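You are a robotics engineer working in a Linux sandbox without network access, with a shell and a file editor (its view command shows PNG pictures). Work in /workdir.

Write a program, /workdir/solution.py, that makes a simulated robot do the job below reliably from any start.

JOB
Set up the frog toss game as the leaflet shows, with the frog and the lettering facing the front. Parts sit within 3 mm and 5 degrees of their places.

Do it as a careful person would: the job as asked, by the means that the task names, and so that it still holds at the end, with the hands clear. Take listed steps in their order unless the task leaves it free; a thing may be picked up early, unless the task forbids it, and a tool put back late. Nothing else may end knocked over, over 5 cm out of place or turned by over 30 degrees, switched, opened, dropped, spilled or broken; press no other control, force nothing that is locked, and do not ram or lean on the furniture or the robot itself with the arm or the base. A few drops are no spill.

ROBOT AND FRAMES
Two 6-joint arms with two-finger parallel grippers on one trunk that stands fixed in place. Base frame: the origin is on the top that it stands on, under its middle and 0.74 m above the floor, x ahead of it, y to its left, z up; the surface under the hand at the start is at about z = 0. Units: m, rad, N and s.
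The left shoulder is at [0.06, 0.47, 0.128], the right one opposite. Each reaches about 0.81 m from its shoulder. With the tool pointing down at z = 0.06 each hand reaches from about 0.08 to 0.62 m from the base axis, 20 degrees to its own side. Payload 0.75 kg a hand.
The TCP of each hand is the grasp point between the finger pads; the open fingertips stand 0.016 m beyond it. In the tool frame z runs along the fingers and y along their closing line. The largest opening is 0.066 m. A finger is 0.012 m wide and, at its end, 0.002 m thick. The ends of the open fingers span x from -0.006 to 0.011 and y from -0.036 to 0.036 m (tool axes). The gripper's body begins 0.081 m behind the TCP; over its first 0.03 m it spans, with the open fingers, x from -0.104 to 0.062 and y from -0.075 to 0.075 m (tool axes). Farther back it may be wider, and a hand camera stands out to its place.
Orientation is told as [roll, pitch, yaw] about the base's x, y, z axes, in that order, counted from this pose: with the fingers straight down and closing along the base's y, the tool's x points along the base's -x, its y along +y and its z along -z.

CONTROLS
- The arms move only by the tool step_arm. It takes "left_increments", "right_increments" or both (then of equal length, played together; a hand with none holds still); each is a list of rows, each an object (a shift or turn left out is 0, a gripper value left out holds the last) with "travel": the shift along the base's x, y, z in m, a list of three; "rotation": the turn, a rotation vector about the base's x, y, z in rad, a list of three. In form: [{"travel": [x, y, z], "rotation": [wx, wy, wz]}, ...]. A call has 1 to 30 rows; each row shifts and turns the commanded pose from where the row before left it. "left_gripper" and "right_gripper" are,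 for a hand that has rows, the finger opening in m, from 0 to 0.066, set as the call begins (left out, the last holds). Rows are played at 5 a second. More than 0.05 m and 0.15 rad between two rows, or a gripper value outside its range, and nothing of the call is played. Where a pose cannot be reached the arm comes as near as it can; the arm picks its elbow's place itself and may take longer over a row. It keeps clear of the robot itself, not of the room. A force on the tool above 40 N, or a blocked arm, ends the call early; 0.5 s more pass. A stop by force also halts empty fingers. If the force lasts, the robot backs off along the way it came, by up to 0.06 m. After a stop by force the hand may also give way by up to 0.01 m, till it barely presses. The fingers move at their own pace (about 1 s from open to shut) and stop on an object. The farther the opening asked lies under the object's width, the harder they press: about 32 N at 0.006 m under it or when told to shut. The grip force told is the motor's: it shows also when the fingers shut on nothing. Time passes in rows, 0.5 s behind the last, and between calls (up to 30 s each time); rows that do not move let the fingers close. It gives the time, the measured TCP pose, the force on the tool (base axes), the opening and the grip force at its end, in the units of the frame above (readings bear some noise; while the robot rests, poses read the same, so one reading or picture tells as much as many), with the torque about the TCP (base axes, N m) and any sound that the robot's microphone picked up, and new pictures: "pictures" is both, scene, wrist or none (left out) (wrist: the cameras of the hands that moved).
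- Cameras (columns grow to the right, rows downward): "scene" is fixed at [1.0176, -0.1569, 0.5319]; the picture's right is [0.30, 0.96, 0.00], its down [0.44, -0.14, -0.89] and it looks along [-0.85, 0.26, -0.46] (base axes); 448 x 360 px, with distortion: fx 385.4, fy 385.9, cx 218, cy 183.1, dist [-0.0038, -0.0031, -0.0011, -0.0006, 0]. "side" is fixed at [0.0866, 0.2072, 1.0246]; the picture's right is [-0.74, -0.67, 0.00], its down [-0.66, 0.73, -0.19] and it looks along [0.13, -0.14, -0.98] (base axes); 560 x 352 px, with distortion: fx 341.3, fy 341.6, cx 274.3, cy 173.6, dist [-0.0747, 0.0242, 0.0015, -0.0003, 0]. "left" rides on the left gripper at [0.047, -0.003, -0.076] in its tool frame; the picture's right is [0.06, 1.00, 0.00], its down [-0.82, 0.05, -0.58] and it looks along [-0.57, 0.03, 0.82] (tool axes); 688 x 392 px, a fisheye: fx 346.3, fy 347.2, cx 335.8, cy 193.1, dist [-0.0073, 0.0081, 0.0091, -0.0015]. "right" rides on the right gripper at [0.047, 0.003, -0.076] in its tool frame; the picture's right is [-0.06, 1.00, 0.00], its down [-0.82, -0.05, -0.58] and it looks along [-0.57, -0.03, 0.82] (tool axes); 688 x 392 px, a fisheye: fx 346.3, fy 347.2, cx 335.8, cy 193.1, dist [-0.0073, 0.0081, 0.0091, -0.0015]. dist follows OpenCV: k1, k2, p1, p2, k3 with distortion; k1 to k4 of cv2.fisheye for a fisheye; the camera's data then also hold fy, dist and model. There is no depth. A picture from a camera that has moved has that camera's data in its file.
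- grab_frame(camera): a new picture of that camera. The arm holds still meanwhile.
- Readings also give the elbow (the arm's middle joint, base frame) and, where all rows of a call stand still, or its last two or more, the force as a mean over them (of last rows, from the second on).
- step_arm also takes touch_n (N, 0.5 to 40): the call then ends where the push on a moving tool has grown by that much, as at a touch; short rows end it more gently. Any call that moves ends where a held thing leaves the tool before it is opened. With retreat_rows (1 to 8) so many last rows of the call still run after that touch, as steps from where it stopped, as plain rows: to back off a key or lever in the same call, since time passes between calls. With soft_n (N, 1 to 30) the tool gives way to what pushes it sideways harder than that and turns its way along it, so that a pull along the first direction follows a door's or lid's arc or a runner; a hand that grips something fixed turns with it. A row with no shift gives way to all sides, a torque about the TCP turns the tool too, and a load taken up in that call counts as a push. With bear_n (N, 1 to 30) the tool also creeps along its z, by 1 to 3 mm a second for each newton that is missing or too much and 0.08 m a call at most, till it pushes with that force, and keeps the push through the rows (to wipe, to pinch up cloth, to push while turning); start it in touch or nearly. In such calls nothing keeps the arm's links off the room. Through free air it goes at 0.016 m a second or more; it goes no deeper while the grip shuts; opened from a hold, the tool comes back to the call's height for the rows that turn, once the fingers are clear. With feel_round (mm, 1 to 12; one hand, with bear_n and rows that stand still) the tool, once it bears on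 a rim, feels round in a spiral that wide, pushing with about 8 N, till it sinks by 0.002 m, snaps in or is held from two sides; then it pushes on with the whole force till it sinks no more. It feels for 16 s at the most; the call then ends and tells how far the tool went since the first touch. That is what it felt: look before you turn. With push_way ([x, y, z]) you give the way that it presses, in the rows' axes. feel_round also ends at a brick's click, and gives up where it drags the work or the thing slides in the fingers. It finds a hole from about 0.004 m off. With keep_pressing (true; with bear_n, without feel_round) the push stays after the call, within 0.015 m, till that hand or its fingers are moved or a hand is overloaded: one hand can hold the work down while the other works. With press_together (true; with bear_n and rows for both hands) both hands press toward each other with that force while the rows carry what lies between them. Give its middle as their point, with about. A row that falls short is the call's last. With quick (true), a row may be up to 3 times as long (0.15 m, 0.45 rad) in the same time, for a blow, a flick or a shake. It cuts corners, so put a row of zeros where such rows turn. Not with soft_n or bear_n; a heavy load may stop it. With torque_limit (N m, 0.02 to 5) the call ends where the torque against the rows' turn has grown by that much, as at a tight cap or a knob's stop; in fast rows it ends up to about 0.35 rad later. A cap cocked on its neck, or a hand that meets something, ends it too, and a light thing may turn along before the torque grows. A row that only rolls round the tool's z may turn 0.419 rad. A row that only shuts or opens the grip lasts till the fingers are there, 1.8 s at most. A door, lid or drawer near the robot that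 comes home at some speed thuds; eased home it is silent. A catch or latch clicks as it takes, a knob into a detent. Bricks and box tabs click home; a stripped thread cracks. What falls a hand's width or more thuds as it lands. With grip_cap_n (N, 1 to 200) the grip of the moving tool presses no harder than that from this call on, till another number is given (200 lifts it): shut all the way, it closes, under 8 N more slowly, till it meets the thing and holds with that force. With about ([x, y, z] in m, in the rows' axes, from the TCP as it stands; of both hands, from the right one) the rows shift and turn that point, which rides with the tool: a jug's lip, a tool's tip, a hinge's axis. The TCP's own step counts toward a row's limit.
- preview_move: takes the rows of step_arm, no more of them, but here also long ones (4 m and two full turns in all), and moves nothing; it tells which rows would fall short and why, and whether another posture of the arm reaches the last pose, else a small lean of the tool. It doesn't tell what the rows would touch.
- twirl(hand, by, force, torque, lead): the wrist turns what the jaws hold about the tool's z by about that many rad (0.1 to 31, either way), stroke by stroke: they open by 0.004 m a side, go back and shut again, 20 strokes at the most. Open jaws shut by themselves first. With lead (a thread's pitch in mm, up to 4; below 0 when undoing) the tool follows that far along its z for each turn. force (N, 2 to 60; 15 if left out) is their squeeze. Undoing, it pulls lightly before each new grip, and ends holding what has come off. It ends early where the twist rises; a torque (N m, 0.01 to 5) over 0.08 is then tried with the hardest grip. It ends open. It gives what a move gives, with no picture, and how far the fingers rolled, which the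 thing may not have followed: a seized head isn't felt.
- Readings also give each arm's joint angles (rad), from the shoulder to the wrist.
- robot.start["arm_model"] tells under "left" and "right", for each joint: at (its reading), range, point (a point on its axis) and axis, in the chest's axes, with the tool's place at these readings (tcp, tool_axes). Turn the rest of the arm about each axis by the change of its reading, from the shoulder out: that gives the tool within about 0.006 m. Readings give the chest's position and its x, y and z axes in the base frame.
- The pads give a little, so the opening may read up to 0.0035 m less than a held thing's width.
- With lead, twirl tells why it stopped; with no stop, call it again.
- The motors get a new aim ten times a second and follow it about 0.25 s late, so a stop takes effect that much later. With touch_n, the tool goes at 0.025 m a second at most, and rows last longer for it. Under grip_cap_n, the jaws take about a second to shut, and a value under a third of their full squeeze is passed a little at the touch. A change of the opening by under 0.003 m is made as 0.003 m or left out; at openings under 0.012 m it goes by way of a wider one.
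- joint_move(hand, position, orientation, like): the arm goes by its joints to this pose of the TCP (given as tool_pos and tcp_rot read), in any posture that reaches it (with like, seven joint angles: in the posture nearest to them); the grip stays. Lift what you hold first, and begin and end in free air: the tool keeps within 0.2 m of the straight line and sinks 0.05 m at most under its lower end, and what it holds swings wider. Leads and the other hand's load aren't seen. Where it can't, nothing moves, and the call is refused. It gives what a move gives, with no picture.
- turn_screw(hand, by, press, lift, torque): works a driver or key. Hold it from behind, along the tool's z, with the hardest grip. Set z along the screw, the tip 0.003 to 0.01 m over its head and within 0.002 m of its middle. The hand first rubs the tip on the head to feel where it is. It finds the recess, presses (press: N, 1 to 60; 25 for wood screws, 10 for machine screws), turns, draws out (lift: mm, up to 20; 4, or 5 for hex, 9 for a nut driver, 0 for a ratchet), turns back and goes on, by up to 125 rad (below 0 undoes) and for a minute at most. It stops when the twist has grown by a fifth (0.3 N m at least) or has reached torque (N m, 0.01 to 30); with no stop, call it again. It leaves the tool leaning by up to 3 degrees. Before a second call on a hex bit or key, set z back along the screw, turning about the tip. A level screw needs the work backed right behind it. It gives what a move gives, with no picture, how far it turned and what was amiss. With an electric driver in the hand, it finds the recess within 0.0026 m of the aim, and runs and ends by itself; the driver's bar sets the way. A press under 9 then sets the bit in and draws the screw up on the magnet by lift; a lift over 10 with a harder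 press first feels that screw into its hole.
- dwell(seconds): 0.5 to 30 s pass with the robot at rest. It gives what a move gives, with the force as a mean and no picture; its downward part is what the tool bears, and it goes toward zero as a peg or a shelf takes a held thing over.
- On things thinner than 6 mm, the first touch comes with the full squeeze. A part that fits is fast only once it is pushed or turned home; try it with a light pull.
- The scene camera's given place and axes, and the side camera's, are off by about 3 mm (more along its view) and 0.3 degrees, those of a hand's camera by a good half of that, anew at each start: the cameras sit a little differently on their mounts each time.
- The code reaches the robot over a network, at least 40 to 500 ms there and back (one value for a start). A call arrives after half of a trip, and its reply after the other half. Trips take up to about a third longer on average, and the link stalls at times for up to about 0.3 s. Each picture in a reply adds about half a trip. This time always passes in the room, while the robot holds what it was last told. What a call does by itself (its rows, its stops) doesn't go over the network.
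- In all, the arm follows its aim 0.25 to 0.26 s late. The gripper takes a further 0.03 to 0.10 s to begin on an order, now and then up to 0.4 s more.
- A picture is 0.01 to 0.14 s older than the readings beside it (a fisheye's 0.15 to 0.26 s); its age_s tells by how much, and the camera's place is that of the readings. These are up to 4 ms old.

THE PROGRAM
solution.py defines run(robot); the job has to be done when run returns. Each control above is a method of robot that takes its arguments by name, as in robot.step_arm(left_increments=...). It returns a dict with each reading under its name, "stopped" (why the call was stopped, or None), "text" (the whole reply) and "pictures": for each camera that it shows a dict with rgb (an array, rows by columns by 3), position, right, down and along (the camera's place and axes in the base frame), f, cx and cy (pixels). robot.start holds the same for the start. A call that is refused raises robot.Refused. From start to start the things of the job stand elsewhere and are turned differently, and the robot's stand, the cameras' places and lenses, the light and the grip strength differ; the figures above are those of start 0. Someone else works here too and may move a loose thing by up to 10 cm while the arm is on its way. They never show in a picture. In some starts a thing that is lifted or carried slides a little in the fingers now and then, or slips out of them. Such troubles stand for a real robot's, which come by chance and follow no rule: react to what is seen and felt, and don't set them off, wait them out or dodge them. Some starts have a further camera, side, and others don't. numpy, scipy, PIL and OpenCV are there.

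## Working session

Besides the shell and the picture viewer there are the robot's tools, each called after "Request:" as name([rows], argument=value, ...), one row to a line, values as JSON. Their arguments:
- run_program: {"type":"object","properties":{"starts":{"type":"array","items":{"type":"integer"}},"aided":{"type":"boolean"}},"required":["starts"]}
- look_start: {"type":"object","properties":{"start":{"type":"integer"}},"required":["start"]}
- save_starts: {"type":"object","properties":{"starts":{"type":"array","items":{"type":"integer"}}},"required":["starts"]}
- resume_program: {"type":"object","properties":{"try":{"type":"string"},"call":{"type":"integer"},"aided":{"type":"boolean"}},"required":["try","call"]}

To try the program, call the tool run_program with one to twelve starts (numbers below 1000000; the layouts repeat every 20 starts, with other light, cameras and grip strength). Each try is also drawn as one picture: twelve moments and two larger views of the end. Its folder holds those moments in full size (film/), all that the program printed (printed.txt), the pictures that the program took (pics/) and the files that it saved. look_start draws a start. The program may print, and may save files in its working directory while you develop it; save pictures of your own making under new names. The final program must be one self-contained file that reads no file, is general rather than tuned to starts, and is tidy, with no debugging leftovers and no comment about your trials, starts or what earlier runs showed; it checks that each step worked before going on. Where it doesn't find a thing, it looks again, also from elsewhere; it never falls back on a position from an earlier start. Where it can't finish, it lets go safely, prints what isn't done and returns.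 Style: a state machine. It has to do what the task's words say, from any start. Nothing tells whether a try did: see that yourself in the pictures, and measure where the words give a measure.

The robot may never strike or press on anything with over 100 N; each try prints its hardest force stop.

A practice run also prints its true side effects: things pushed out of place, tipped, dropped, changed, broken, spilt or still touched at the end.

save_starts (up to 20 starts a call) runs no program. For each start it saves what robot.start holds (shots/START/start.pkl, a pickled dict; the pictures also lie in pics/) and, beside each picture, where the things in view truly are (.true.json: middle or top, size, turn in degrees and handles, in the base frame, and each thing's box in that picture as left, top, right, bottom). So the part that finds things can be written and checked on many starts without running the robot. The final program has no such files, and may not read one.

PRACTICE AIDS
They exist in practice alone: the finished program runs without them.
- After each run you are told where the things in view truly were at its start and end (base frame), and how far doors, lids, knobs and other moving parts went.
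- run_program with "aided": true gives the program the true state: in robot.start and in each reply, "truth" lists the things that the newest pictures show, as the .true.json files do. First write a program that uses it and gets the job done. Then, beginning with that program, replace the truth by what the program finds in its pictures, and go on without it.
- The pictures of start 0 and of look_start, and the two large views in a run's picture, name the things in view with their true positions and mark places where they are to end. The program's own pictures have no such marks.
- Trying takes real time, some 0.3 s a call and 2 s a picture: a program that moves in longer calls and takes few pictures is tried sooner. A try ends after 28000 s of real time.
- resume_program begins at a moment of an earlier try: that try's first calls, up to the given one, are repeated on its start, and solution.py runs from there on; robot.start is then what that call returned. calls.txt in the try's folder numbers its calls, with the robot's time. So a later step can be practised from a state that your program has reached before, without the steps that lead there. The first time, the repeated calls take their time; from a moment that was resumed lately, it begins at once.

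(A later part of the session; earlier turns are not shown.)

```bash
cd /workdir && cat src/room.py src/parts.py
```

```text
# ---------------------------------------------------------------- the room, and ways through it

class Thing:
    """Something on the desk, with its pose once that is known, and the turns that leave it looking the same."""

    def __init__(self, name, body, twins=()):
        self.name, self.body = name, body
        self.twins = [np.eye(4)] + [pose(R=R) for R in twins]
        self.paint = body.paints[0]
        self.T, self.last_seen = None, None

    def lose(self):
        if self.T is not None:
            self.T, self.last_seen = None, self.centre

    @property
    def points(self):
        return self.body.skin(0.007 if self.body.radius < 0.08 else 0.016)

    @property
    def centre(self):
        return apply(self.T, self.body.middle)


def gaps(P, solids, desk=True, reach=0.06):
    """For each set of points in P (sets, points, 3): how near it comes to the solids, at most reach."""
    gap = np.minimum(P[..., 2].min(1), reach) if desk else np.full(len(P), reach)
    middle = (P.min(1) + P.max(1)) / 2
    radius = norm(P.max(1) - middle)
    for body, T in solids:
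        back = inv(T)
        centre = apply(back, middle)
        sets = np.flatnonzero(norm(centre - centre.clip(body.low, body.high)) < radius + reach)
        local = P[sets] @ back[:3, :3].T + back[:3, 3]
        near = np.all((local > body.low - reach) & (local < body.high + reach), -1)
        if near.any():
            d = np.full(near.shape, reach)
            d[near] = body.distance(local[near])
            gap[sets] = np.minimum(gap[sets], d.min(1))
    return gap


class Room:
    """What is known to stand where, and which postures and ways of the arms are free."""

    def __init__(self, arms, things):
        self.arms = arms
        self.things = {thing.name: thing for thing in things}
        self.fixed = {"pole": (POLE, pose()), **{arm.side + " base": (ARM_BASE, pose(arm.shoulder)) for arm in arms}}
        self.fixed["unseen"] = UNSEEN, pose()
        self.random = np.random.default_rng(0)

    def other(self, arm):
        return self.arms[arm is self.arms[0]]

    def solids(self, skip=()):
        known = {t.name: (t.body, t.T) for t in self.things.values() if t.T is not None and t not in skip}
        return {**self.fixed, **known}

    def could_lie(self, thing, T):
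        """Whether a thing in a pose would rest on something, without being inside it or in its very place."""
        P = apply(T, thing.points)
        solids = [(t.body, t.T) for t in self.things.values() if t.T is not None and t is not thing]
        gap = gaps(P[:, None], solids)
        sunk = np.mean(gap[thing.points[:, 2] >= 0] < -0.005)  # pegs may be in their slots
        return P[:, 2].min() > -0.01 and gap.min() < 0.03 and sunk < 0.18 and np.mean(gap < 0.001) < 0.7

    def heights(self, P, skip=()):
        """The height of what lies on the desk at each of some points."""
        eye = P.mean(0) + 10 * UP
        rays = unit(P - eye)
        far = np.min([body.first_hit(apply(inv(T), eye), rays @ T[:3, :3])[0] for body, T in self.solids(skip).values()], axis=0)
        return np.maximum(eye[2] + far * rays[:, 2], 0)

    def obstacles(self, arm, skip=(), alone=False):
        """What an arm must keep off; alone leaves out the other arm and its load, which can make way."""
        other = self.other(arm)
        solids = self.solids((*skip, arm.load, other.load if alone else None))
        return list(solids.values()) + ([] if alone else list(other.solids().values()))

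    def gap(self, arm, Q, opening=None, skip=(), alone=False, loaded=True):
        """How near the arm, with what it holds, comes to anything at each of the postures Q."""
        Q = np.atleast_2d(Q)
        opening, tools, other = arm.opening if opening is None else opening, arm.at(Q), self.other(arm)
        points, own = hand_points(opening), [(hand_body(round(1000 * opening)), np.eye(4))]
        if loaded and arm.load:
            points = np.vstack([points, apply(inv(arm.grasp), arm.load.points)])
            own.append((arm.load.body, inv(arm.grasp)))
        obstacles = self.obstacles(arm, skip, alone)
        gap = np.minimum(gaps(apply(tools, points), obstacles), self.link_gap(arm, Q, obstacles))
        if alone:
            return gap
        # The other hand's fingertips are fine enough to pass between the points.
        tips = hand_points(other.opening)
        return np.minimum(gap, gaps(apply(inv(tools) @ other.tool, tips[tips[:, 2] > 0.014]), own, False))

    def link_gap(self, arm, Q, obstacles):
        return gaps(arm.link_points(Q), [s for s in obstacles if s is not self.fixed[arm.side + " base"]], reach=0.1) - 0.04

    def route(self, arm, goal, margin=0.025, tries=150):
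        """Joint-space corners of a free way to a posture, or None."""
        ends = np.array([arm.goal, goal])
        tools = arm.at(ends)
        end_gaps = self.gap(arm, ends)
        if end_gaps[1] < 0.002:
            return None

        def free(Q):
            away = norm(arm.at(Q)[:, None, :3, 3] - tools[:, :3, 3])
            needed = np.minimum(margin, (end_gaps - 0.002 + 0.2 * away).min(1))
            return (self.gap(arm, Q) >= needed) & (arm.slack(Q) > min(0, arm.slack(ends).min()) - 0.02)

        def toward(a, b):
            """How far the straight way from a to b is free: b itself, a posture short of it, or None."""
            Q = np.linspace(a, b, int(np.abs((b - a) * arm.LEVER).sum() / np.clip(1.5 * end_gaps.min(), 0.008, 0.02)) + 2)
            for first in range(1, len(Q), 12):
                blocked = first + np.flatnonzero(~free(Q[first:first + 12]))
                if len(blocked):
                    return Q[blocked[0] - 2] if blocked[0] > 2 else None
            return b

        def grow(tree, q):
            branch = min(tree, key=lambda branch: norm((branch[-1] - q) * arm.LEVER))
            end = toward(branch[-1], q)
            if end is not None:
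                tree.append(branch + [end])
            return end

        def straighten(way):
            kept = [0]
            while kept[-1] < len(way) - 1:
                kept.append(next((k for k in range(len(way) - 1, kept[-1] + 1, -1)
                                  if toward(way[kept[-1]], way[k]) is way[k]), kept[-1] + 1))
            return [way[k] for k in kept]

        if toward(ends[0], goal) is goal:
            return list(ends)
        # Two trees of free ways grow from the ends, first up and back, then at random, until they meet.
        trees = [[[q]] for q in ends]
        stops = [arm.solve(moved(T, lift * way)) for lift in (0.06, 0.13) for T in tools for way in (UP, -T[:3, 2])]
        for k in range(tries):
            one = k // 2 % 2
            mix = ends[0] + (ends[1] - ends[0]) * self.random.uniform(0, 1, 6)
            if k < len(stops):
                q = stops[k]
            elif k % 2:
                q = arm.solve(moved(arm.at(mix), self.random.uniform((-0.08, -0.08, 0), (0.05, 0.08, 0.2))))
            else:
                q = (mix if k % 3 else ends[one]) + self.random.normal(size=6) * 0.08 / arm.LEVER
            end = grow(trees[one], q)
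            if end is not None and grow(trees[1 - one], end) is end:
                way = straighten(trees[0][-1] + trees[1][-1][-2::-1])
                return straighten([p for a, b in zip(way, way[1:]) for p in (a, (a + b) / 2)] + way[-1:])
        return None

    def viewpoints(self, arm, points, distances, liking, skip=(), alone=False, count=6, dip=0.35):
        """Postures from which the open hand's camera sees the points, the best first.

        liking rates the directions toward the camera and the postures. The points lie dip rad off the fingers' line.
        """
        centre = points.mean(0)
        far, turn, rise, spin = grid(distances, np.arange(16) * np.pi / 8, np.radians([20, 32, 45, 58, 72, 86]),
                                     np.arange(12) * np.pi / 6)
        R = Rz(turn) @ Ry(rise - np.pi / 2) @ Rz(spin) @ TOOL_DOWN
        toward = -R[:, :, 2]
        R = R @ Ry(dip)
        T = pose(centre + toward * far[:, None] - R @ arm.mount[:3, 3], R)
        Q = arm.solve(T)
        score = (liking(toward, Q) - 0.25 * norm((Q - arm.goal) * arm.LEVER) - 1.5 * (far - min(distances))
                 - 0.5 * np.maximum(0.15 - arm.slack(Q), 0))
        order = np.argsort(-score)
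        order = order[(arm.slack(Q[order]) > 0.02) & (T[order, 2, 3] > 0.06)]
        view = View(None, arm.lens, None, arm.blind(WIDE))
        view.room = dict(enumerate(s for s in self.obstacles(arm, skip, alone) if s[0] is not UNSEEN))
        rated = []
        for batch in np.array_split(order, len(order) // 60 + 1):
            if len(batch) == 0 or len(rated) >= count and sorted(rated)[-count][0] > score[batch[0]]:
                break
            for k, gap in zip(batch, self.gap(arm, Q[batch], WIDE, alone=alone)):
                view.camera = T[k] @ arm.mount
                seen = view.sees(points).mean() if gap > 0.022 else 0
                if seen > 0.3:
                    rated.append((score[k] + 2.5 * (seen - 1) - 10 * max(0.04 - gap, 0), k))
        return [Q[k] for _, k in sorted(rated, reverse=True)[:count]]


# ---------------------------------------------------------------- the parts, their places, and where to pinch them

BITE = np.array([0.005, 0, 0.014])


def pinch(centre, axis, width, cost=0.0, toward=None, within=90):
    """Grasps (tool pose, width, cost) that bite at a point and close along an axis, from all sides or from near one."""
    y = unit(axis)
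    first = unit(toward) if toward is not None else np.eye(3)[np.argmin(np.abs(y) + [0.2, 0.1, 0])]
    grasps = []
    for turn in np.radians(np.arange(-180, 180, 15) if toward is None else np.arange(-within, within + 1, 15)):
        z = rot(y * turn) @ first
        for closing in (y, -y):
            R = np.stack([np.cross(closing, z), closing, z], 1)
            grasps.append((pose(np.array(centre) / 1000 - R @ BITE, R), width / 1000, cost))
    return grasps


X, Y, Z = np.eye(3)


def frog_grasps():
    grasps = [g for y in (-10, 2, 14) for g in pinch((0, y, 3.6), X, 44.4, abs(y) / 40)]
    grasps += [g for x in (-14, 0, 14) for g in pinch((x, 1.9, 3.6), Y, 46.6, 0.2 + abs(x) / 40)]
    return grasps + pinch((0, 0, -9), X, 14, 0.3) + pinch((0, 0, -9), Y, 14, 0.3)


def stand_grasps():
    grasps = []
    for s in (-1, 1):
        for z in (16, 27):
            grasps += pinch((28 * s, 0, z), Y, 18) + pinch((28 * s, 0, z), X, 5.8, 0.3)
        grasps += pinch((28 * s, 0, -6), Y, 12, 0.6) + pinch((0, 22 * s, 1.9), Z, 3.8, 1, -s * Y, 60)
    return grasps + pinch((0, 0, 1.9), Y, 51.8, 1.5)


def wheel_grasps():
    grasps = []
    for quarter in np.arange(4) * np.pi / 2:
        R, blade = Rx(quarter), Rx(quarter + np.pi / 4)
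        grasps += pinch(R @ (0, 0, 7), R @ Y, 27.5, 0, -R @ Z, 60) + pinch(blade @ (0, 0, 12), blade @ Y, 1.8, 0.8, -blade @ Z, 45)
        grasps += [g for s in (-1, 1) for g in pinch((29 * s, 0, 0), R @ Y, 4.6, 1.5, -s * X, 90) if quarter < 3]
    return grasps


def hoop_grasps():
    grasps = [g for a in np.radians([30, 60, 90, 120, 150])
              for g in pinch((22.5 * np.cos(a), 0, 15.9 + 22.5 * np.sin(a)), Y, 14, 0.5 * abs(np.cos(a)))]
    for s in (-1, 1):
        grasps += pinch((24 * s, 0, 9), X, 8, 1) + pinch((24 * s, 0, 8), Y, 14, 0.8) + pinch((16.4 * s, 0, 32.3), (s, 0, 1), 7.6, 1.2)
    return grasps + pinch((0, 0, 9), X, 56, 0.8)


def wall_grasps(height, middle, tab, length):
    """height gives the top edge along x; middle is where the weight hangs."""
    grasps = [g for x in middle + np.array([-50, -25, 0, 25, 50]) for g in pinch((x, 0, height(x) - 24), Y, 9, 0, -Z, 60)]
    grasps += pinch((middle, 0, 22), Y, 9, 0.5, Z, 45)
    # A wall that lies flat can only be taken by a tab, or across its edges where it is low enough.
    for s in (-1, 1):
        grasps += pinch((s * tab, 0, -8), X, length, 2, Z, 90)
        if height(-28) < 58:
            grasps += pinch((-28, 0, height(-28) / 2), (-0.145, 0, 1), height(-28) + 0.8, 1, s * Y, 30)
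    return grasps


def makeshift_grasps(body, random, count=500):
    """Grasps at random spots where a body has two faces that are nearly opposite."""
    step, bites = 0.003, []
    a, b = np.meshgrid(*[np.arange(-body.radius, body.radius, step)] * 2)
    for axis in unit(np.vstack([np.repeat(np.eye(3), 12, 0) + 0.2 * random.normal(size=(36, 3)), np.eye(3), random.normal(size=(40, 3))])):
        P = body.middle + np.c_[a.ravel(), b.ravel()] @ across(axis)
        eyes = body.middle + 5 * axis, body.middle - 5 * axis
        out = [(norm(P - eye) - np.minimum(body.first_hit(eye, unit(P - eye))[0], 9)).reshape(a.shape) for eye in eyes]
        slope = np.max([cv2.morphologyEx(face, cv2.MORPH_GRADIENT, np.eye(3, dtype=np.uint8)[::way]) for face in out for way in (1, -1)], axis=0)
        slope, (near, far) = slope.ravel() / (2.83 * step), (face.ravel() for face in out)
        able = np.flatnonzero((slope < 0.4) & (near + far > 0.001) & (near + far < WIDE - 0.008))
        for k in random.permutation(able)[:12]:
            bites.append((1000 * (P[k] + axis * (near[k] - far[k]) / 2), axis, round(1000 * (near[k] + far[k]) / np.hypot(1, slope[k])), 5 + 4 * slope[k]))
    return [grasp for k in random.permutation(len(bites))[:count] for grasp in pinch(*bites[k])]


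class Part(Thing):
    """A piece of the game: the places on the table (in its frame) where it may go, and how it gets there.

    depth is how far it is lowered once it has met its slots; lead_in is how far it is held aside on the way down.
    """

    def __init__(self, name, body, grasps, places, stance, depth, twins=(), lead_in=(0, 0, 0)):
        super().__init__(name, body, twins)
        self.places, self.depth, self.lead_in = places, depth, np.array(lead_in)
        self.feet = np.array([(x, 0, -depth * (body is not WHEEL)) for x in (-stance, stance)])
        self.place, self.seated, self.untouched = None, False, True
        self.weight_at = body.skin(0.004).mean(0)
        G, widths, costs = (np.array(column) for column in zip(*grasps))
        clear = [gaps(apply(g, hand_points(w + 0.002))[None], [(body, np.eye(4))], desk=False)[0] > 0 for g, w in zip(G, widths)]
        self.grasps, self.widths, self.costs = G[clear], widths[clear], costs[clear]

    def sits_in(self, place):
        """Whether the part is in a place, well within what the job allows. The wheel may have spun."""
        twin = min(self.twins, key=lambda twin: angle(self.T, place @ twin))
        miss = apply(self.T, self.feet) - apply(place @ twin, self.feet)
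        miss[:, 2] = np.maximum(miss[:, 2], 0)
        return norm(miss).max() < 0.0024 and (self.body is WHEEL or angle(self.T, place @ twin) < 0.06)


def parts_in_order():
    """The leaflet's steps."""
    half = [Rz(np.pi)]
    spins = [Rz(b) @ Rx(a * np.pi / 2) for a in range(4) for b in (0, np.pi)][1:]
    hoop_places = [flat(x, -0.048, 0) for x in (-0.078, 0.078)]
    side_places = [flat(x, 0, np.pi / 2) for x in (-0.126, 0.126)]
    side_grasps = wall_grasps(lambda x: 63.3 + 0.295 * x, 12, 60, 25)
    return [Part("frog", FROG, frog_grasps(), [flat(0, 0.045, 0)], 0.007, 0.0182),
            Part("mill stand", STAND, stand_grasps(), [flat(0, -0.048, 0)], 0.028, 0.0142, half),
            Part("mill wheel", WHEEL, wheel_grasps(), [flat(0, -0.048, 0, 0.0357)], 0.028, 0.015, spins),
            *[Part(f"{nth} hoop", HOOP, hoop_grasps(), hoop_places, 0.024, 0.014, half) for nth in ("first", "second")],
            Part("back wall", BACK, wall_grasps(lambda x: 129 - x * x / 460, 0, 70, 30), [flat(0, 0.104, 0)], 0.07, 0.0178),
            *[Part(f"{nth} side wall", SIDE, side_grasps, side_places, 0.06, 0.0178, lead_in=(0, -0.012, 0)) for nth in ("first", "second")]]
```

```bash
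cd /workdir && ls runs | tail -30 && cat dg.py && cat mkresume.py src/x_resume.py src/x_drop.py && grep -n "STATE\|TROUBLE\|shove\|DROP" runs/024_start127/notes.txt | tail -60
```

```text
018_start24
018_start25
019_start28
019_start29
019_start34
019_start35
019_start36
019_start37
019_start38
019_start39
020_start100
020_start101
020_start106
020_start107
021_start100
021_start106
021_start110
021_start111
021_start112
021_start113
022_start112
023_start112
024_start120
024_start121
024_start122
024_start123
024_start124
024_start125
024_start126
024_start127
# digest of notes: python dg.py 019
import sys,glob,re,collections,numpy as np
probes=collections.defaultdict(list);low=[];placed=collections.defaultdict(list);closed=[];F=[]
for f in sorted(glob.glob('runs/%s_start*/notes.txt'%sys.argv[1])):
    s=f.split('start')[1].split('/')[0];L=open(f).read().split('\n');n=0;state='';drop=False;ev=[]
    for i,l in enumerate(L):
        w=l.split()
        if len(w)<4 or not w[0].isdigit():
            if l.strip(): ev.append('   !'+l[:120])
            continue
        k=w[3]
        if k=='STATE':
            if state=='insert' and w[4]=='release': probes[w[-1]].append(n)
            if state=='inspect' and w[4]=='choose' and 'finish' not in L[i+1]: ev.append(f'  {w[2]} inspect doubts')
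            state=w[4];n=0
        if k=='probe': n+=1
        if k in('probe','down'): F.append((np.linalg.norm([float(x) for x in l.split('F [')[1][:-1].split()]),s,w[2]))
        if k=='DROP': drop=True
        if k=='TROUBLE':
            if not drop: ev.append(f'  {w[2]} {state}: '+' '.join(w[4:])[:90])
            drop=False
        if k=='refit':
            j=next(j for j in range(4,9) if w[j][0].isdigit());sh=float(w[j])
            if sh<.68: low.append(f'{s}:{w[2][1:]}:{w[j-1]}:{state}:{sh:.2f}')
        if k=='table' and float(w[4])<.55 and sum(map(int,re.search(r'\[(.*?)\]',l)[1].split()))>10: low.append(f'{s}:{w[2][1:]}:table:{w[4]}')
        if k=='closed' and '[' in l:
            j=next(j for j in range(4,9) if w[j][0].isdigit());closed.append((np.linalg.norm([float(x) for x in l.split('[')[1].split()[:3]]),s,w[2],w[j-1]))
        if k=='placed': v=np.array([float(x) for x in re.search(r'\[(.*?)\]',l)[1].split()]);placed[l.split('[')[0].split()[-1]].append((np.linalg.norm(v[:3]),np.linalg.norm(v[3:])))
    print(s,'t',L[-2].split()[0],*ev,sep='\n' if len(ev)>2 else ' ')
print('probes',{k:np.bincount(v).tolist() for k,v in probes.items()})
print('placed',{k:np.max(v,0).round(1).tolist() for k,v in placed.items()})
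print('closed',[(round(c[0],1),*c[1:]) for c in sorted(closed)[::-1][:4]]);print('F',[(round(float(c[0])),*c[1:]) for c in sorted(F)[::-1][:5]]);print('low',*low[:40])
# python mkresume.py RUN picture part-name stage -> src/x_resume.py (state restored from the log; part is lost if stage == lost)
from lg import *
import base64,zlib
job=openlog(sys.argv[1]);D=job.D;d=D['log'][int(sys.argv[2])]
start={k:v for k,v in D['start'].items() if k not in('pictures','truth','text')}
start['pictures']={s:{**D['start']['pictures'][s],'rgb':np.zeros_like(D['start']['pictures'][s]['rgb'])} for s in('left','right')}
things=d['things'];name=sys.argv[3]
last=next(e['things'][name] for e in D['log'][:int(sys.argv[2])+1][::-1] if e['things'][name] is not None)
S=dict(start=start,offset=D['offset'],base=D['base'],mount=D['mount'],things=things,name=name,last=last)
open('src/x_resume.py','w').write('''

import base64, zlib
STATE = pickle.loads(zlib.decompress(base64.b64decode(%r)))
_init = Job.__init__


def init(self, robot):
    self.now, robot.start = robot.start, STATE["start"]
    _init(self, robot)


def calibrate(self):
    rig = self.rig
    for a, o, b, m in zip(rig.arms, STATE["offset"], STATE["base"], STATE["mount"]):
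        a.offset, a.base, a.mount, a._blinds = o, b, m, {}
    rig.read(self.now)
    for a in rig.arms:
        a.lose_aim()
    for n, T in STATE["things"].items():
        rig.room.things[n].T = T
    del rig.room.fixed["unseen"]
    for part in self.parts:
        part.untouched = False
        if part.name == STATE["name"]:
            part.T = STATE["last"]
            part.lose()
            break
        self.in_place(part)
    return self.choose


Job.__init__, Job.calibrate = init, calibrate
'''%base64.b64encode(zlib.compress(pickle.dumps(S))).decode())


import base64, zlib
STATE = pickle.loads(zlib.decompress(base64.b64decode('eJzt1ml8FUW+MGACiSsuqKMOOIqD42VcQR0XRmkU8agRFHBhFUI4JBFIMDkRkAEURZZ7UIGDKDoii7IqIOrIiDSEQURFERk3XMaAzoBLQNRXUOHt5ATEDbm/98N7PzzPh6T71L+q/lVd1dW3ZI57s3aNKgNTDZNZJYmc4kSq8nLfkkRRnz7x7qlWycxEQe94KlajWvKgXvEeiS6JoqJeXfoUlaQ6pxrGgtVd3nx01sRrY8GYrIUZUwpPjwUvt7/8i01vtogna6fDc/t0KS5KpKPHJhbeMGjr2lhw+80fxB47YkAsHFI4ftSV7/85njy0KrpvcUFJokuPouLceFWNZln3VZoQW3zoS5VWxprtl84mnjy4qkZVRsU3lqbjgwXV8cGDT7f+eOixT8fC6q525lPUJ15YUJiXigVzP/50W/PtnZN10u1EP8aLq7v+fszpwhuKCgoT9XMK83rFq8e9+bEjKtuNBR8eW9nRcbtqxIIPul444pzs5bGga7eWqzfP+DYW7Oje4ZjZ+zWOakUFz03bFE8eUNVsvFe3or7p9v7x3ZanWkx6MRasWrfwtQ5Dh8eCfx6ytTjW4rxonMUFefk/nvd/ZjQZMyWrbSxcNeKh/2pzdU4075Ny1v+f+PZ48qDq+N0mPhw5cdFNzz9xXiy4e2dO+VXPYls8WScd/uOZD1dUz+Sui2Bz+iKePCRd5YdTH6aqn+muhxvsmvrqlH4694dVt/Tzk19d+tPZ/7DdodE4Po+F0yv/b5652+xvzS+eW/8fD+z+S+U6aP1JVKty8isejCcPTLe72/Q/nZ6NWPhOdueXcjdfGAvW3jbg8gbnLYmmPzc/XpKoH818QaKgqDA91rpnl398TPNTd+tlcTw158qDbo8ebTo+p1862armN+2MavKjevGq1nb+uivuB8W7+vi+s+q4eDy5f05x7y69i7rHe1Xt3szKdVV1VTOnes9tfvTLrFXb2kfDr/e7MX/bvv/uK7XzCQ9evC0rFnSKVueJG/pHK7XbpCeXrxwZ1Rq+dMu/zjkonswqjiY+vnMki/crunj0H4ffHW3D9EV6AN8dsOqCCeMuigVbkmctmT6708/nXfVrMOn9Befe36ZG1MLbt1zWY0CX+J7abXN115ndl8aaZYx/7pvVJa//QmyUZZ/KNbJrvh+r3vzBe1W79IhooVQv958v/mGGv1L8jy+OO/7UvmdEW/VfpV99d/yOWLDi0YuWrvjspXTxKzvfDE+vqdzTk2PBqyUb5+c9tDVdvHrosLHvjv8qFiQPXvT+1OCjWPDa0pzDm7V6uLr4xvcKHr3oH9FGPXzGSY2uiXp54bjP1985sjgaZGZOv4Jda+qnqyLctHuWn9zzzL3Ly4fEgnfCeR2vazrr19bUD8e459rh26s+rHzJxYKNs86++ZC7x8fCNw598Y/XP1ivuvZ9jRYd9Okfo9pPvvNccMRhsbBDeoWni4edkGh755aWsXDXcVCxvdPoV1udH41xn5JeBd3TO2dEWjxZK3qVVZ82OX+p93brurFg9M49/Uzle6TTmGgjVL0fd991YcWO0y79z7RjY8GQnWfT0A0fzI3el+k0qo+eXb1Hx1OHyodzb3qMQ2/d54R3T6/3/aEV7sqyNNoVlW+Qyo2Wf0r6jdRh3/ltpl8cC6et/WLYtwtO2P3903PCUb3ffiUWXHjA4YPPXdY8+uU/C498oEG0wD48s/h3bVe+G88/7X/3/so/58c7K9zzzgr3vLN+o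fjpwS+OafLH5dFb+JKSW99Y+2W0Nzo1/LLsrvR4g1Wn/uugejfeFAvXdFxc+QKOihckBzU84cB08T/Pytx4efI30ZGYd+7vBoaXRsUbqs7Q6uKjT4qW5cFR8c7j6YWeV839fMD8aHjNfnFTBbtvqnDdyj9Nb9e/aSzY0GDyA30n9PwfbapfqR1sqF85rHWxYN0Li287rPDeWPDXy1oPmTG29i/UDppXvSFy0sU7D/Zw+ElVu2+35Zp/2W67KT/7R98Pd46sfOXEgoW3V23WeH7LH++fsCh63zW+a1ksuCt9ke6xz85PiV1x1V2ni6tjfy6h0tLkfn0KchOlxdFu/eGxtd+uczZ5ZGFp7z79T+uSW1QcP613aa9EQU5xcU7/VLJ2l+J4blFhSaK4NDeRGptKZlVFppL7FnZPh4xNZdcYmmqe0S01LNUm1TA7I7vW0FT+gGRW90T/PvHKKjV7nJsaMTxdWiuZcX6qVatWl++IVP3JrpFIdRvR/Oi3Z2/r1HvZy0Hbe46/s/TG/w5mbl7dstuha4JUVLzzHZB/c/7Ayt7yB+/e17Co9iMHXPKH0pozwyUvTGrx1JaKYFGj+046elwqXTuze1Hfwj1UvvXEsjumXbcx2G/2MR26/3lisGhi3dPfPaG8uuucXkXRd9Qv1x58w8LE2KPLg9GH3Hz2rKbTghZvbvri8vYbw6raGT1SsWalU6u+p5M1c/tFd4lvd971j+7yG5xZKZqkyrvS+em7zO7RF+LP9JmZ7rP+xPNPWTPho4HhkPLl9z5zzy1B2VEnts2aMiTYNqgymXbpvrPS3yrJfXsUlOTH+8ejh5eTF+9SEn0TvpT+CEnWKs7r9tNuWg7PaDm3ZnatYan825M1Sxvv/vT+8nNP76Jb2tWuAQAAAAAAAAAAAAAAAAAAAAAAAAAAAAAAAAAAAAAAAAAAAAAAAAAAAAAAAAAAAAAAAAAAAAAAAAAAAAAAAAAAAAAAAAAAAAAAAAAAAAAAAAAAAAAAAAAAAAAAAAAAAAAAAAAAAAAAAAAAAAAAAAAAAAAAAAAAAAAAAAAAAAAAAAAAAAAAAAAAAAAAAAAAAAAAAAAAAAAAAAAAAAAAAAAAAAAAAAAAAAAAAAAAAAAAAAAAAAAAAAAAAAAAAAAAAAAAAAAAAAAAAAAAAAAAAAAAAAAAAAAAAAAAAAAAAAAAAAAAAAAAAAAAAAAAAAAAAAAAAAAAAAAAAAAAAAAAAAAAAAAAAAAAAAAAAAAAAAAAAAAAAAAAAAAAAAAAAAAAAAAAAAAAAAAAAAAAAAAAAAAAAAAAAAAAAAAAAAAAAAAAAAAAAAAAAAAAAAAAAAAAAAAAAAAAAAAAAAAAAAAAAAAAAAAAAAAAAAAAAAAAAAAAAAAAAAAAAAAAAAAAAAAAAAAAAAAAAAAAAAAAAAAAAAAAAAAAAAAAAAAAAAAAAAAAAAAAAAAAAAAAAAAAAAAAAAAAAAAAAAAAAAAAAAAAAAAAAAAAAAAAAAAAAAAAAAAAAAAAAAAAAAAAAAAAAAAAAAAAAAAAAAAAAAAAAAAAAAAAAAAAAAAAAAAAAAAAAAAAAAAAAAAAAAAAAAAAAAAAAAAAAAAAAAAAAAAAAAAAAAAAAAAAAAAAAAAAAAAAAAAAAAAAAAAAAAAAAAAAAAAAAAAAAAAAAAAAAAAAAAAAAAAAAAAAAAAAAAAAAAAAAAAAAAAAAAAAAAAAAAAAAAAAAAAAAAAAAAAAAAAAAAAAAAAAAAAAAAAAAAAAAAAAAAAAAAAAAAAAAAAAAAAAAAAAAAAAAAAAAAAAAAAAAAAAAAAAAAAAAAAAAAAAAAAAAAAAAAAAAAAAAAAAAAAAAAAAAAAAAAAAAAAAAAAAAAAAAAAAAAAAAAAAAAAAAAAAAAAAAAAAAAAAAAAAAAAAAAAAAAAAAAAAAAAAAAAAAAAAAAAAADBueUb6IpVIdStNZhUX5OUnUgNTDZP79SkqKUgUFBWm8m/OH5hdY2gqf/CwVJtUw+yM7FrRzbARzY8uHnnn+s+PWx28cPWS6VNbrQo7zgs/efD8NUFlYzvb+uXac1Lx4bmdZwfv3VjZTEWQuCT11T5dhodVtTO7F/XdU9cVK5Ze9GjBxqBwSsbCrMOmhqdXXZRXd53Tq6gwbw+1Xx3daXvzbR8EL05q8dSW76aGNUYP+qZJn41VXedPijUrnfpSZGWyZm6/VKxZ4tudd/2ju/wGZ1ZK1uxReVc6P32X2b2g5OcGm5nusf7E809ZM+GjgeGQ8uX3PnPPLUHZUSe2zZoyJNg26IaFibHt0oPO6l3UPd4rldy3R0FJfrx/PBWNJC/epSQVC5bdus8J755eL3/OT7poOTyj5dya2bWGpfKfGnHRLe1q//9dUQAAAAAAAAAAAAAAA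AAAAAAAAAAAAAAAAAAAAAAAAAAAAAAAAAAAAAAAAAAAAAAAAAAAAAAAAAAAAAAAAAAAAAAAAAAAAAAAAAAAAAAAAAAAAAAAAAAAAAAAAAAAAAAAAAAAAAAAAAAAAAAAAAAAAAAAAAAAAAAAAAAAAAAAAAAAAAAAAAAAAAAAAAAAAAAAAAAAAAAAAAAAAAAAAAAAAAAAAAAAAAAAAAAAAAAAAAAAAAAAAAAAAAAAAAAAAAAAAAAAAAAAAAAAAAAAAAAAAAAAAAAAAAAAAAAAAAAAAAAAAAAAAAAAAAAAAAAAAAAAAAAAAAAAAAAAAAAAAAAAAAAAAAAAAAAAAAAAAAAAAAAAAAAAAAAAAAAAAAAAAAAAAAAAAAAAAAAAAAAAAAAAAAAAAAAAAAAAAAAAAAAAAAAAAAAAAAAAAAAAAAAAAAAAAAAAAAAAAAAAAAAAAAAAAAAAAAAAAAAAAAAAAAAAAAAAAAAAAAAAAAAAAAAAAAAAAAAAAAAAAAAAAAAAAAAAAAAAAAAAAAAAAAAAAAAAAAAAAAAAAAAAAAAAAAAAAAAAAAAAAAAAAAAAAAAAAAAAAAAAAAAAAAAAAAAAAAAAAAAAAAAAAAAAAAAAAAAAAAAAAAAAAAAAAAAAAAAAAAAAAAAAAAAAAAAAAAAAAAAAAAAAAAAAAAAAAAAAAAAAAAAAAAAAAAAAAAAAAAAAAAAAAAAAAAAAAAAAAAAAAAAAAAAAAAAAAAAAAAAAAAAAAAAAAAAAAAAAAAAAAAAAAAAAAAAAAAAAAAAAAAAAAAAAAAAAAAAAAAAAAAAAAAAAAAAAAAAAAAAAAAAAAAAAAAAAAAAAAAAAAAAAAAAAAAAAAAAAAAAAAAAAAAAAAAAAAAAAAAAAAAAAAAAAAAAAAAAAAAAAAAAAAAAAAAAAAAAAAAAAAAAAAAAAAAAAAAAAAAAAAAAAAAAAAAAAAAAAAAAAAAAAAAAAAAAAAAAAAAAAAAAAAAAAAAAAAAAAAAAAAAAAAAAAAAAAAAAAAAAAAAAAAMD/CuPuPzB9kUqkupWWlib3KerRoySeSHVONcy/OX9gdo2hqfzBw1JtUg2zM7L3iW6GjWje6MLfT8/6Tb8x4VVj2mz78NQrg0fGnrdtZrJ/8Nm+JZcfs35+MPuMKTM3PDY5qLPm5D907n1hUNn4L7d2SdCpw5qRF4QzL/7dgpXX5AZP1O0+6OF32oS3zbrknOXlNwWPltZ+YmrqweDkT45b+/vgjqrW4snMbjkl8Z9PMzM7846qpm857tohZ363oyL45L36lx08uEkw4Kbk41dUtA+zfvtW2zVjHgsGDX90WKMnmoRXLp3/0DdR3NUDz3m7Sfeu4enDPzn7wE3vBu0nnnzH+o/bB8Wr5jw+Nt41aPqn6adsjeIGl7Vb1ejOxcGeJ3fTLwz8+/wmnVj30x1Re6MeGtjk+LvXNZ07/orXF3VtHGbuuHLehKWPBXOuuu793874cNGEq1sesTmKW3lGxv1rPioMNy08+dQov/CLY+tMOK5r42Dc7JMzXv+oMKhRlsiojJvTMKfBK9fvXX7xZFbvotLCX3jk3+d622EbZvTImROMv23RiPOO3hhekX33xlo9y8MXcl47Zvxj04K67ackx2+qCE7Z+OmBHwQzgqNavdal8cOTg2u/abe0Ra8OYdHdi3KfH3RNmL344xsKE+Vhy3Diop4nbAwKy3+TmrVmfvj/Opdzhh6y/eJec8JRk+veVXzQxrDjWVv/c8rN5WHe9V91H9FyerD28XHLklF+/ROZZ3T684zwqFpbJj357OTw4+uWvdWuuDA4MbNjzRb7XxvcPmFJ9vTbysMmWWNbP/zbjUHNLy4YPPLgvcsvntwnkV9QmFeSGphqmDwgL6d3vH4ip1uveGpPmbfY8WTPMdMqwkfKv+49dUlZMO71317a5KG1TectfqneJeNeDQpm3Fz5e3jeyhFVcfO2zpi5bdq3Tc/c8l8lf6s5KCi64r/PXn/IR01vmz7xuSev+abpa/NW7KhcVRV3jTpr5Lw5e7UKkvv2iuf06BXt/D1luiS15ph/PzA+yBjUtuPq7yp2tbw9+/nGB925LqiV/j1cXB23s7zOqM/vvPew+3+SyXc7dlRlmr675fy9yvSAvjm9etXvVpRT3H2Pyf6z5kW1b3txXBCOKHn599srgs8u+GD2hsuuC98ve/D64UvWBKOa3X1K/e0V4ftnJgZd9tK44OAZn5x1QeOcoF3dJ+rWefaV4J0RieS8opzg8xqz9z9j1LXBmXe3bV65+Q885Ou+ZRefvXfTWjuRU5wXT+xFuvn163zVv+/ocOSkZ15/OUq3do2bLvrrsFODfe5v9qeul70WDPx65WXR72Gfra8cPjSKe+vYv3/V89lLg6//9PUjp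9VZHR4+acFTC9+5NFi57v0Gua+fHD71Xsf2lXN71ov3B18W/WfRXqWb2aO4KG+PaW455ps/PDOjImz0xqGT8+8oC/qcsrzxwW26Bc9eUfTvy2usDsKufW5cckdZeOG0vKPuj+LqXDqvzobz+4YPtHpr8BvTJocbP7/1kdYrrw2+3trvpEdb9wsfPLx1xltRmkd/cVa92zbv5WI9oHdBtARKEjmFe57T1z773ah/T6kIBzzTrWVeg6VBxfYn3jj6r+2C9uX5m6Y2eDWYlJzb4NQGS8O5Lda1XhvFZWzI3FFwVZ9gRurYVkf9e1aw5clJzWvWzgleadE+q7xnYbD9+Gd3fFI5p41yXls/+X+UbN/8eLzXHpP9tN89o1rPrgiufzbzm0cuKAtbPb75unan3Rg0XtBs1lN1Xg3yjj6wY3HTsuC7yV82PiuKq1f7hfMKc/qH1x8775zygtnBAU8+f+3a524Ib34qq+uXowcEq/K3X7YsSrbBqI9W3HrQgr1MtkdBcUmifn5RUZ89JnvkmrmzkrMrwpfXdz4j69yy4KLnFpzeaO0N4VP3jL34zSNfD94cs/zd584pCw9rUn5GKoqru2zRG3+dlhuOXjdvVkbNeUHZ152Gts/pHXZ+pOPvZzXvEq5f9vS8z6Jkl7SdkVd/xV7O7IEl8dyiwu6/nu11DRa+PurhivCmK3rnrv2qLHis8/4PtGiYHz7XevWoB7o+H1z7aae/dPyqLPz0gA4fDoniju1Y//Ly90rCLm2HbV7e7JHgqBn7drl8ee9wQG79q6a+c2N48DUnnvVelO2th3YYcfVbe5nt/t1ycnvWr3x57THXtS/0XtxxZkW49cht+z1fWhbcdHiDG+vf2yj8+NYL71s6fnUwbFFw3t9Ly8J57zbNvyqK23xGw8+K+vUMDw0eWD+t4OnwzitfeXT+wZeGZeuW1b62/IZw9apLTvgiyrXfmDV1G362l7kekl4GJQXd47+e8Yqes8un9P0seLb51Rnv3fK3cMrJs0dNnLk6LHr67+e+02p1cGHL1z4eXG9F2Hnk1+P2TX4QHNt20qV9a20Mu3779U2lQ54Lzhx9U+fYPi8HFUPrvnXKfRuDvJfbPdnh+H8FIxfW6t202dS9y/jQ6rWwdynvPBOWps+IcOfZMOrFk85st3pNsLL6TKg+I3adDVfM7z+gvN2KYEv1mVB9RoQ7z4Zaj69ckP/RTw+6n0u5NJlZGH0gpH462cnMXjklidQNORk1apSe9n8BP/+mAQ==')))
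_init = Job.__init__


def init(self, robot):
    self.now, robot.start = robot.start, STATE["start"]
    _init(self, robot)


def calibrate(self):
    rig = self.rig
    for a, o, b, m in zip(rig.arms, STATE["offset"], STATE["base"], STATE["mount"]):
        a.offset, a.base, a.mount, a._blinds = o, b, m, {}
    rig.read(self.now)
    for a in rig.arms:
        a.lose_aim()
    for n, T in STATE["things"].items():
        rig.room.things[n].T = T
    del rig.room.fixed["unseen"]
    for part in self.parts:
        part.untouched = False
        if part.name == STATE["name"]:
            part.T = STATE["last"]
            part.lose()
            break
        self.in_place(part)
    return self.choose


Job.__init__, Job.calibrate = init, calibrate


# practice only: let go of parts on the way, to exercise the recovery
_drive, _choose = Rig.drive, Job.choose
DROP = dict(random=None, armed=None, done=set(), job=None)
CHANCE = 0.3


def choose(self):
    state = _choose(self)
    if DROP["job"] is not self:
        DROP.update(job=self, done=set(), random=np.random.default_rng(int(abs(self.rig.robot.start["left_tool_pos"][0] * 1e4 + self.rig.robot.start["pictures"]["left"]["rgb"].sum()))))
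    DROP["armed"] = None
    if self.part and self.part.name not in DROP["done"]:
        DROP["done"].add(self.part.name)
        if DROP["random"].random() < (0.8 if self.part.paint == RED else 0.5 if self.part.body is FROG else 0.15):
            DROP["armed"] = int(DROP["random"].integers(6, 32))
    return state


def drive(self, paths, grips=None, look=False):
    (arm, path), = paths.items()
    if DROP["armed"] is not None and arm.load and len(path):
        if len(path) <= DROP["armed"]:
            DROP["armed"] -= len(path)
        else:
            k, DROP["armed"] = DROP["armed"], None
            _drive(self, {arm: list(path[:k])})
            self.note("DROP", arm.load.name, 1000 * arm.load.centre)
            for opening in (min(WIDE, arm.width + 0.012), 0):
                reply = self.robot.step_arm(**{arm.side + "_increments": [{}], arm.side + "_gripper": opening})
            self.read(reply)
            self.check({"stopped": f"stopped in row 1 ({arm.side} hand): the held thing left the tool", "text": ""}, [])
    return _drive(self, paths, grips, look)


Job.choose, Rig.drive = choose, drive
244: 839 c310 p142 STATE find back wall
249: 864 c315 p147 STATE pick back wall
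250: 864 c315 p147 STATE shove back wall
251: 864 c315 p147 shove left [369.7 497.8 19.6] [0.0 -0.1 -1.0] [-7.8 -59.5 0.0]
252: 884 c321 p147 STATE find back wall
257: 912 c327 p152 STATE pick back wall
258: 912 c327 p152 STATE shove back wall
259: 912 c327 p152 shove left [552.2 337.9 26.7] [-0.3 0.1 -0.9] [-52.0 30.0 0.0]
260: 930 c332 p152 STATE find back wall
266: 946 c335 p154 STATE pick back wall
267: 946 c335 p154 STATE shove back wall
268: 946 c335 p154 shove left [328.1 478.8 19.4] [0.4 -0.4 -0.8] [-30.0 -52.0 0.0]
269: 966 c340 p154 STATE find back wall
274:1011 c348 p159 STATE pick back wall
275:1011 c348 p159 STATE shove back wall
276:1011 c348 p159 shove left [218.7 320.1 30.5] [0.1 0.0 -1.0] [55.4 -23.0 0.0]
278:1027 c352 p159 TROUBLE stopped in row 8 (left hand): the force on the tool passed its limit at 47 N (the readings are from after the stop); the commanded pose is now the measured one
279:1027 c352 p159 STATE recover back wall
280:1030 c353 p159 STATE find back wall
286:1042 c356 p161 STATE pick back wall
287:1042 c356 p161 STATE shove back wall
288:1042 c356 p161 shove left [233.9 303.2 31.1] [-0.0 -0.1 -1.0] [-42.4 42.4 0.0]
289:1062 c361 p161 STATE find back wall
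295:1088 c366 p165 STATE pick back wall
296:1088 c366 p165 STATE shove back wall
297:1088 c366 p165 shove left [217.6 406.0 23.7] [-0.0 -0.3 -1.0] [58.0 15.5 0.0]
298:1109 c371 p165 STATE find back wall
304:1128 c375 p167 STATE pick back wall
305:1128 c375 p167 STATE shove back wall
306:1128 c375 p167 shove left [262.2 428.6 23.5] [0.4 -0.3 -0.9] [55.4 23.0 0.0]
307:1142 c378 p167 TROUBLE left hand out of reach, approached as far as the arm can: row 5 (row 5: the arm would meet the robot's body; short by 0.004 m and 0.0 rad)
308:1142 c378 p167 STATE recover back wall
309:1145 c379 p167 STATE find back wall
318:1178 c386 p171 STATE pick back wall
319:1178 c386 p171 STATE shove back wall
320:1178 c386 p171 shove left [265.5 423.9 21.5] [-0.1 -0.1 -1.0] [59.5 7.8 0.0]
321:1198 c391 p171 STATE find back wall
325:1207 c393 p173 STATE pick back wall
328:1217 c395 p174 TROUBLE the back wall is no longer where it was
329:1217 c395 p174 STATE recover back wall
330:1220 c396 p174 STATE find back wall
334:1235 c399 p176 STATE pick back wall
335:1235 c399 p176 STATE shove back wall
336:1235 c399 p176 shove left [537.3 437.0 18.0] [0.0 -0.5 -0.9] [-7.8 -59.5 0.0]
337:1254 c404 p176 STATE find back wall
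344:1298 c412 p183 STATE pick back wall
345:1298 c412 p183 STATE shove back wall
346:1298 c412 p183 shove left [551.0 424.8 20.3] [0.1 -0.2 -1.0] [-15.5 -58.0 0.0]
347:1318 c417 p183 STATE find back wall
358:1397 c431 p194 STATE pick back wall
361:1407 c433 p195 TROUBLE the back wall is no longer where it was
362:1407 c433 p195 STATE recover back wall
363:1410 c434 p195 STATE find back wall
369:1430 c438 p197 STATE pick back wall
372:1438 c440 p198 TROUBLE the back wall is no longer where it was
373:1438 c440 p198 STATE recover back wall
374:1441 c441 p198 STATE find back wall
378:1461 c445 p200 STATE pick back wall
379:1461 c445 p200 STATE give_up back wall
380:1461 c445 p200 STATE withdraw back wall
```

```bash
cd /workdir && cat e7.py e5.py r1.py; cat src/x_dev.py
```

```text
from r1 import *
from dropsim import simulate
want=[(0,117),(0,118),(0,119),(0,143),(0,148),(0,201),(1,190),(1,199)];ims=[]
for key,job,part in cases():
    if key in want:
        keep=part.grasps,part.widths,part.costs;n=len(part.grasps)
        for rep in range(3):
            t=time.process_time();w=job.planner.shove(part);t=time.process_time()-t
            if w is None: print(key,'none','%.0fs'%t);continue
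            arm,tool,shift=w
            if rep==0: im=render(job,part,260,[(Body(finger_hulls(0)),tool),(Body(finger_hulls(0)),moved(tool,shift))],.2);cv2.putText(im,'%d:%d'%key,(2,12),0,.4,(0,255,255),1);ims.append(im)
            solids=[(t.body,t.T) for t in job.room.things.values() if t is not part and t.T is not None]
            part.T=simulate(part,moved(part.T,.8*shift+.003*UP),np.zeros(3),solids)
            job.planner.improvise(part);a=able(job,part)
            print(key,arm.side,(1000*shift).round(),tool[:3,2].round(1),'%.0fs'%t,'grasps',a)
            if a: break
        part.grasps,part.widths,part.costs=keep
mont(ims,'v/a.png',cols=4)
from lg import *
import collections
def cases(files=(0,1)):
    job=None
    for f in files:
        for i,(run,k,name,T,end) in enumerate(pickle.load(open(f'v/drops{f}.pkl','rb'))):
            if job is None or job.dir!=run: job=openlog(run);job.dir=run
            at(job,k);part=job.room.things[name];part.T=T;part.untouched=False;tb=job.table.T
            part.place=min(part.places,key=lambda p:norm((tb@p)[:3,3]-end[:3,3]))
            for a in job.rig.arms: a.load=None;a.opening=WIDE;a.reading=job.rig.rest_posture(a)-a.offset;a.goal=a.q
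            yield (f,i),job,part
def able(job,part):
    return sum(np.isfinite(job.planner.access(a,part,part.T,part.grasps,part.widths,LIFT*UP)[0]).sum() for a in job.rig.arms)
if __name__=='__main__':
    n=collections.Counter();bad=collections.defaultdict(list);few=collections.Counter()
    f=int(sys.argv[1])
    for key,job,part in cases([f]):
        kind=part.name.split()[-2]+part.name.split()[-1] if part.paint==RED else part.name.split()[-1]
        n[kind]+=1;a=able(job,part)
        if a==0: bad[kind].append(key[1])
        few[kind]+=0<a<4
    for k in n: print(k,n[k],'none',len(bad[k]),'few',few[k])
    pickle.dump(dict(bad),open(f'v/bad{f}.pkl','wb'))
from e5 import *
COL={PLAIN:(120,90,60),GREEN:(40,140,70),RED:(200,50,50),BLUE:(50,90,220),YELLOW:(220,190,40),WHITE:(250,250,250),STEEL:(120,120,130),MINT:(170,210,170),DARK:(50,50,50),PRINT:(230,230,230)}
def render(job,part,n=200,extra=(),size=None):
    c=part.centre;eye=c+np.array([-.35,-.12,.9]);al=unit(c-eye);u=unit(np.cross(al,UP));w=np.cross(al,u);s=size or .05+part.body.radius
    b,a=grid(*[np.linspace(-s,s,n)]*2);rays=unit(c+a[:,None]*u+b[:,None]*w-eye)
    far=-eye[2]/rays[:,2];im=np.tile(np.array([150,150,160.]),(n*n,1))
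    for body,T in [*job.room.solids().values(),*extra]:
        if body is POLE: continue
        d,p=body.first_hit(apply(inv(T),eye),rays@T[:3,:3]);k=d<far;far[k]=d[k]
        im[k]=np.array([COL[i] for i in range(10)])[p[k]] if T is not part.T else np.where((p[k]==part.paint)[:,None],(255,0,255),(255,160,255))
    P=(eye+far[:,None]*rays).reshape(n,n,3);N=unit(np.cross(np.gradient(P,axis=0),np.gradient(P,axis=1)))
    return np.uint8(im.reshape(n,n,3)*(.35+.65*np.abs(N@unit([-.3,.4,1])))[...,None])
if __name__=='__main__':
    want=[(f,i) for f in (0,1) for k,v in pickle.load(open(f'v/bad{f}.pkl','rb')).items() for i in v if k in sys.argv[1:]];ims=[]
    for key,job,part in cases():
        if key in want:
            im=render(job,part);cv2.putText(im,'%d:%d %.2f %.2f'%(*key,*part.centre[:2]),(2,12),0,.4,(0,255,255),1);ims.append(im)
    mont(ims,'v/a.png',cols=8)


import pickle, time, traceback, copy
np.set_printoptions(precision=1, suppress=True, linewidth=220, floatmode="fixed")
LOG, TEXT = [], []


class Spy:
    def __init__(self, robot):
        self.robot, self.start, self.Refused = robot, robot.start, robot.Refused
        self.truth, self.calls, self.time = {}, 0, 0
        self.note(robot.start)

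    def note(self, r):
        for n in {t["name"] for t in r.get("truth") or []}:
            self.truth[n] = [t for t in r["truth"] if t["name"] == n]
        self.time = r.get("time") or self.time
        if "left_wrist_force" in r:
            self.force = {s: np.array(r[s + "_wrist_force"]) for s in ("left", "right")}
        if r.get("stopped") or "sound" in r.get("text", "").lower() and self.calls:
            note(None, "REPLY", r.get("stopped"), [l for l in r["text"].split("\n") if "sound" in l.lower()])

    def __getattr__(self, name):
        def call(**k):
            self.calls += 1
            r = getattr(self.robot, name)(**k)
            self.note(r)
            return r
        return call


def note(self, *a):
    def f(x):
        if isinstance(x, (float, np.floating)):
            return "%.3g" % x
        if isinstance(x, list):
            return " ".join(map(f, x))
        if isinstance(x, np.ndarray) and x.dtype.kind == "f":
            return "[" + " ".join("%.1f" % v for v in x.ravel()) + "]"
        return str(x)
    if a[0] in ("above", "probe", "down"):
        tag, part, place, arm = a
        miss = (apply(part.T, part.feet) - apply(place, part.feet)) @ self.room.things["game table"].T[:3, :3]
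        a = (tag, 1000 * miss.ravel(), 1000 * twist(part.T, place)[3:], "F", SPY.force[arm.side])
    TEXT.append("%4.0f c%d p%d " % (SPY.time, SPY.calls, len(LOG)) + " ".join(map(f, a)))
    if a[0] == "TROUBLE" and not isinstance(a[1], (Trouble, SPY.Refused)):
        TEXT.append(traceback.format_exc())


Rig.note = note
_view = Rig.view


def view(self, arm, rgb):
    v = _view(self, arm, rgb)
    v.index = len(LOG)
    LOG.append(dict(jpg=cv2.imencode(".png", rgb)[1], side=arm.side, camera=v.camera, reading=arm.reading, q=[a.q for a in self.arms], openings=[a.opening for a in self.arms],
                    things={n: t.T for n, t in self.room.things.items()}, load=[a.load and a.load.name for a in self.arms], truth=copy.deepcopy(SPY.truth), time=SPY.time,
                    tag=([l for l in TEXT if "STATE" in l] or [""])[-1].split("STATE")[-1]))
    return v


Rig.view = view


def run(robot):
    global SPY
    LOG.clear(); TEXT.clear()
    SPY = Spy.__new__(Spy); SPY.__init__(robot)
    job = Job(SPY)
    try:
        job.run()
    except Exception:
        print(traceback.format_exc()[-700:])
        TEXT.append(traceback.format_exc())
    print("time %.0f cpu %.0f calls %d pictures %d" % (SPY.time, time.process_time(), SPY.calls, len(LOG)))
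    rig = job.rig
    open("notes.txt", "w").write("\n".join(TEXT) + "\n")
    pickle.dump(dict(log=LOG, start=dict(robot.start), base=[a.base for a in rig.arms], offset=[a.offset for a in rig.arms], mount=[a.mount for a in rig.arms]), open("log.pkl", "wb"))
```

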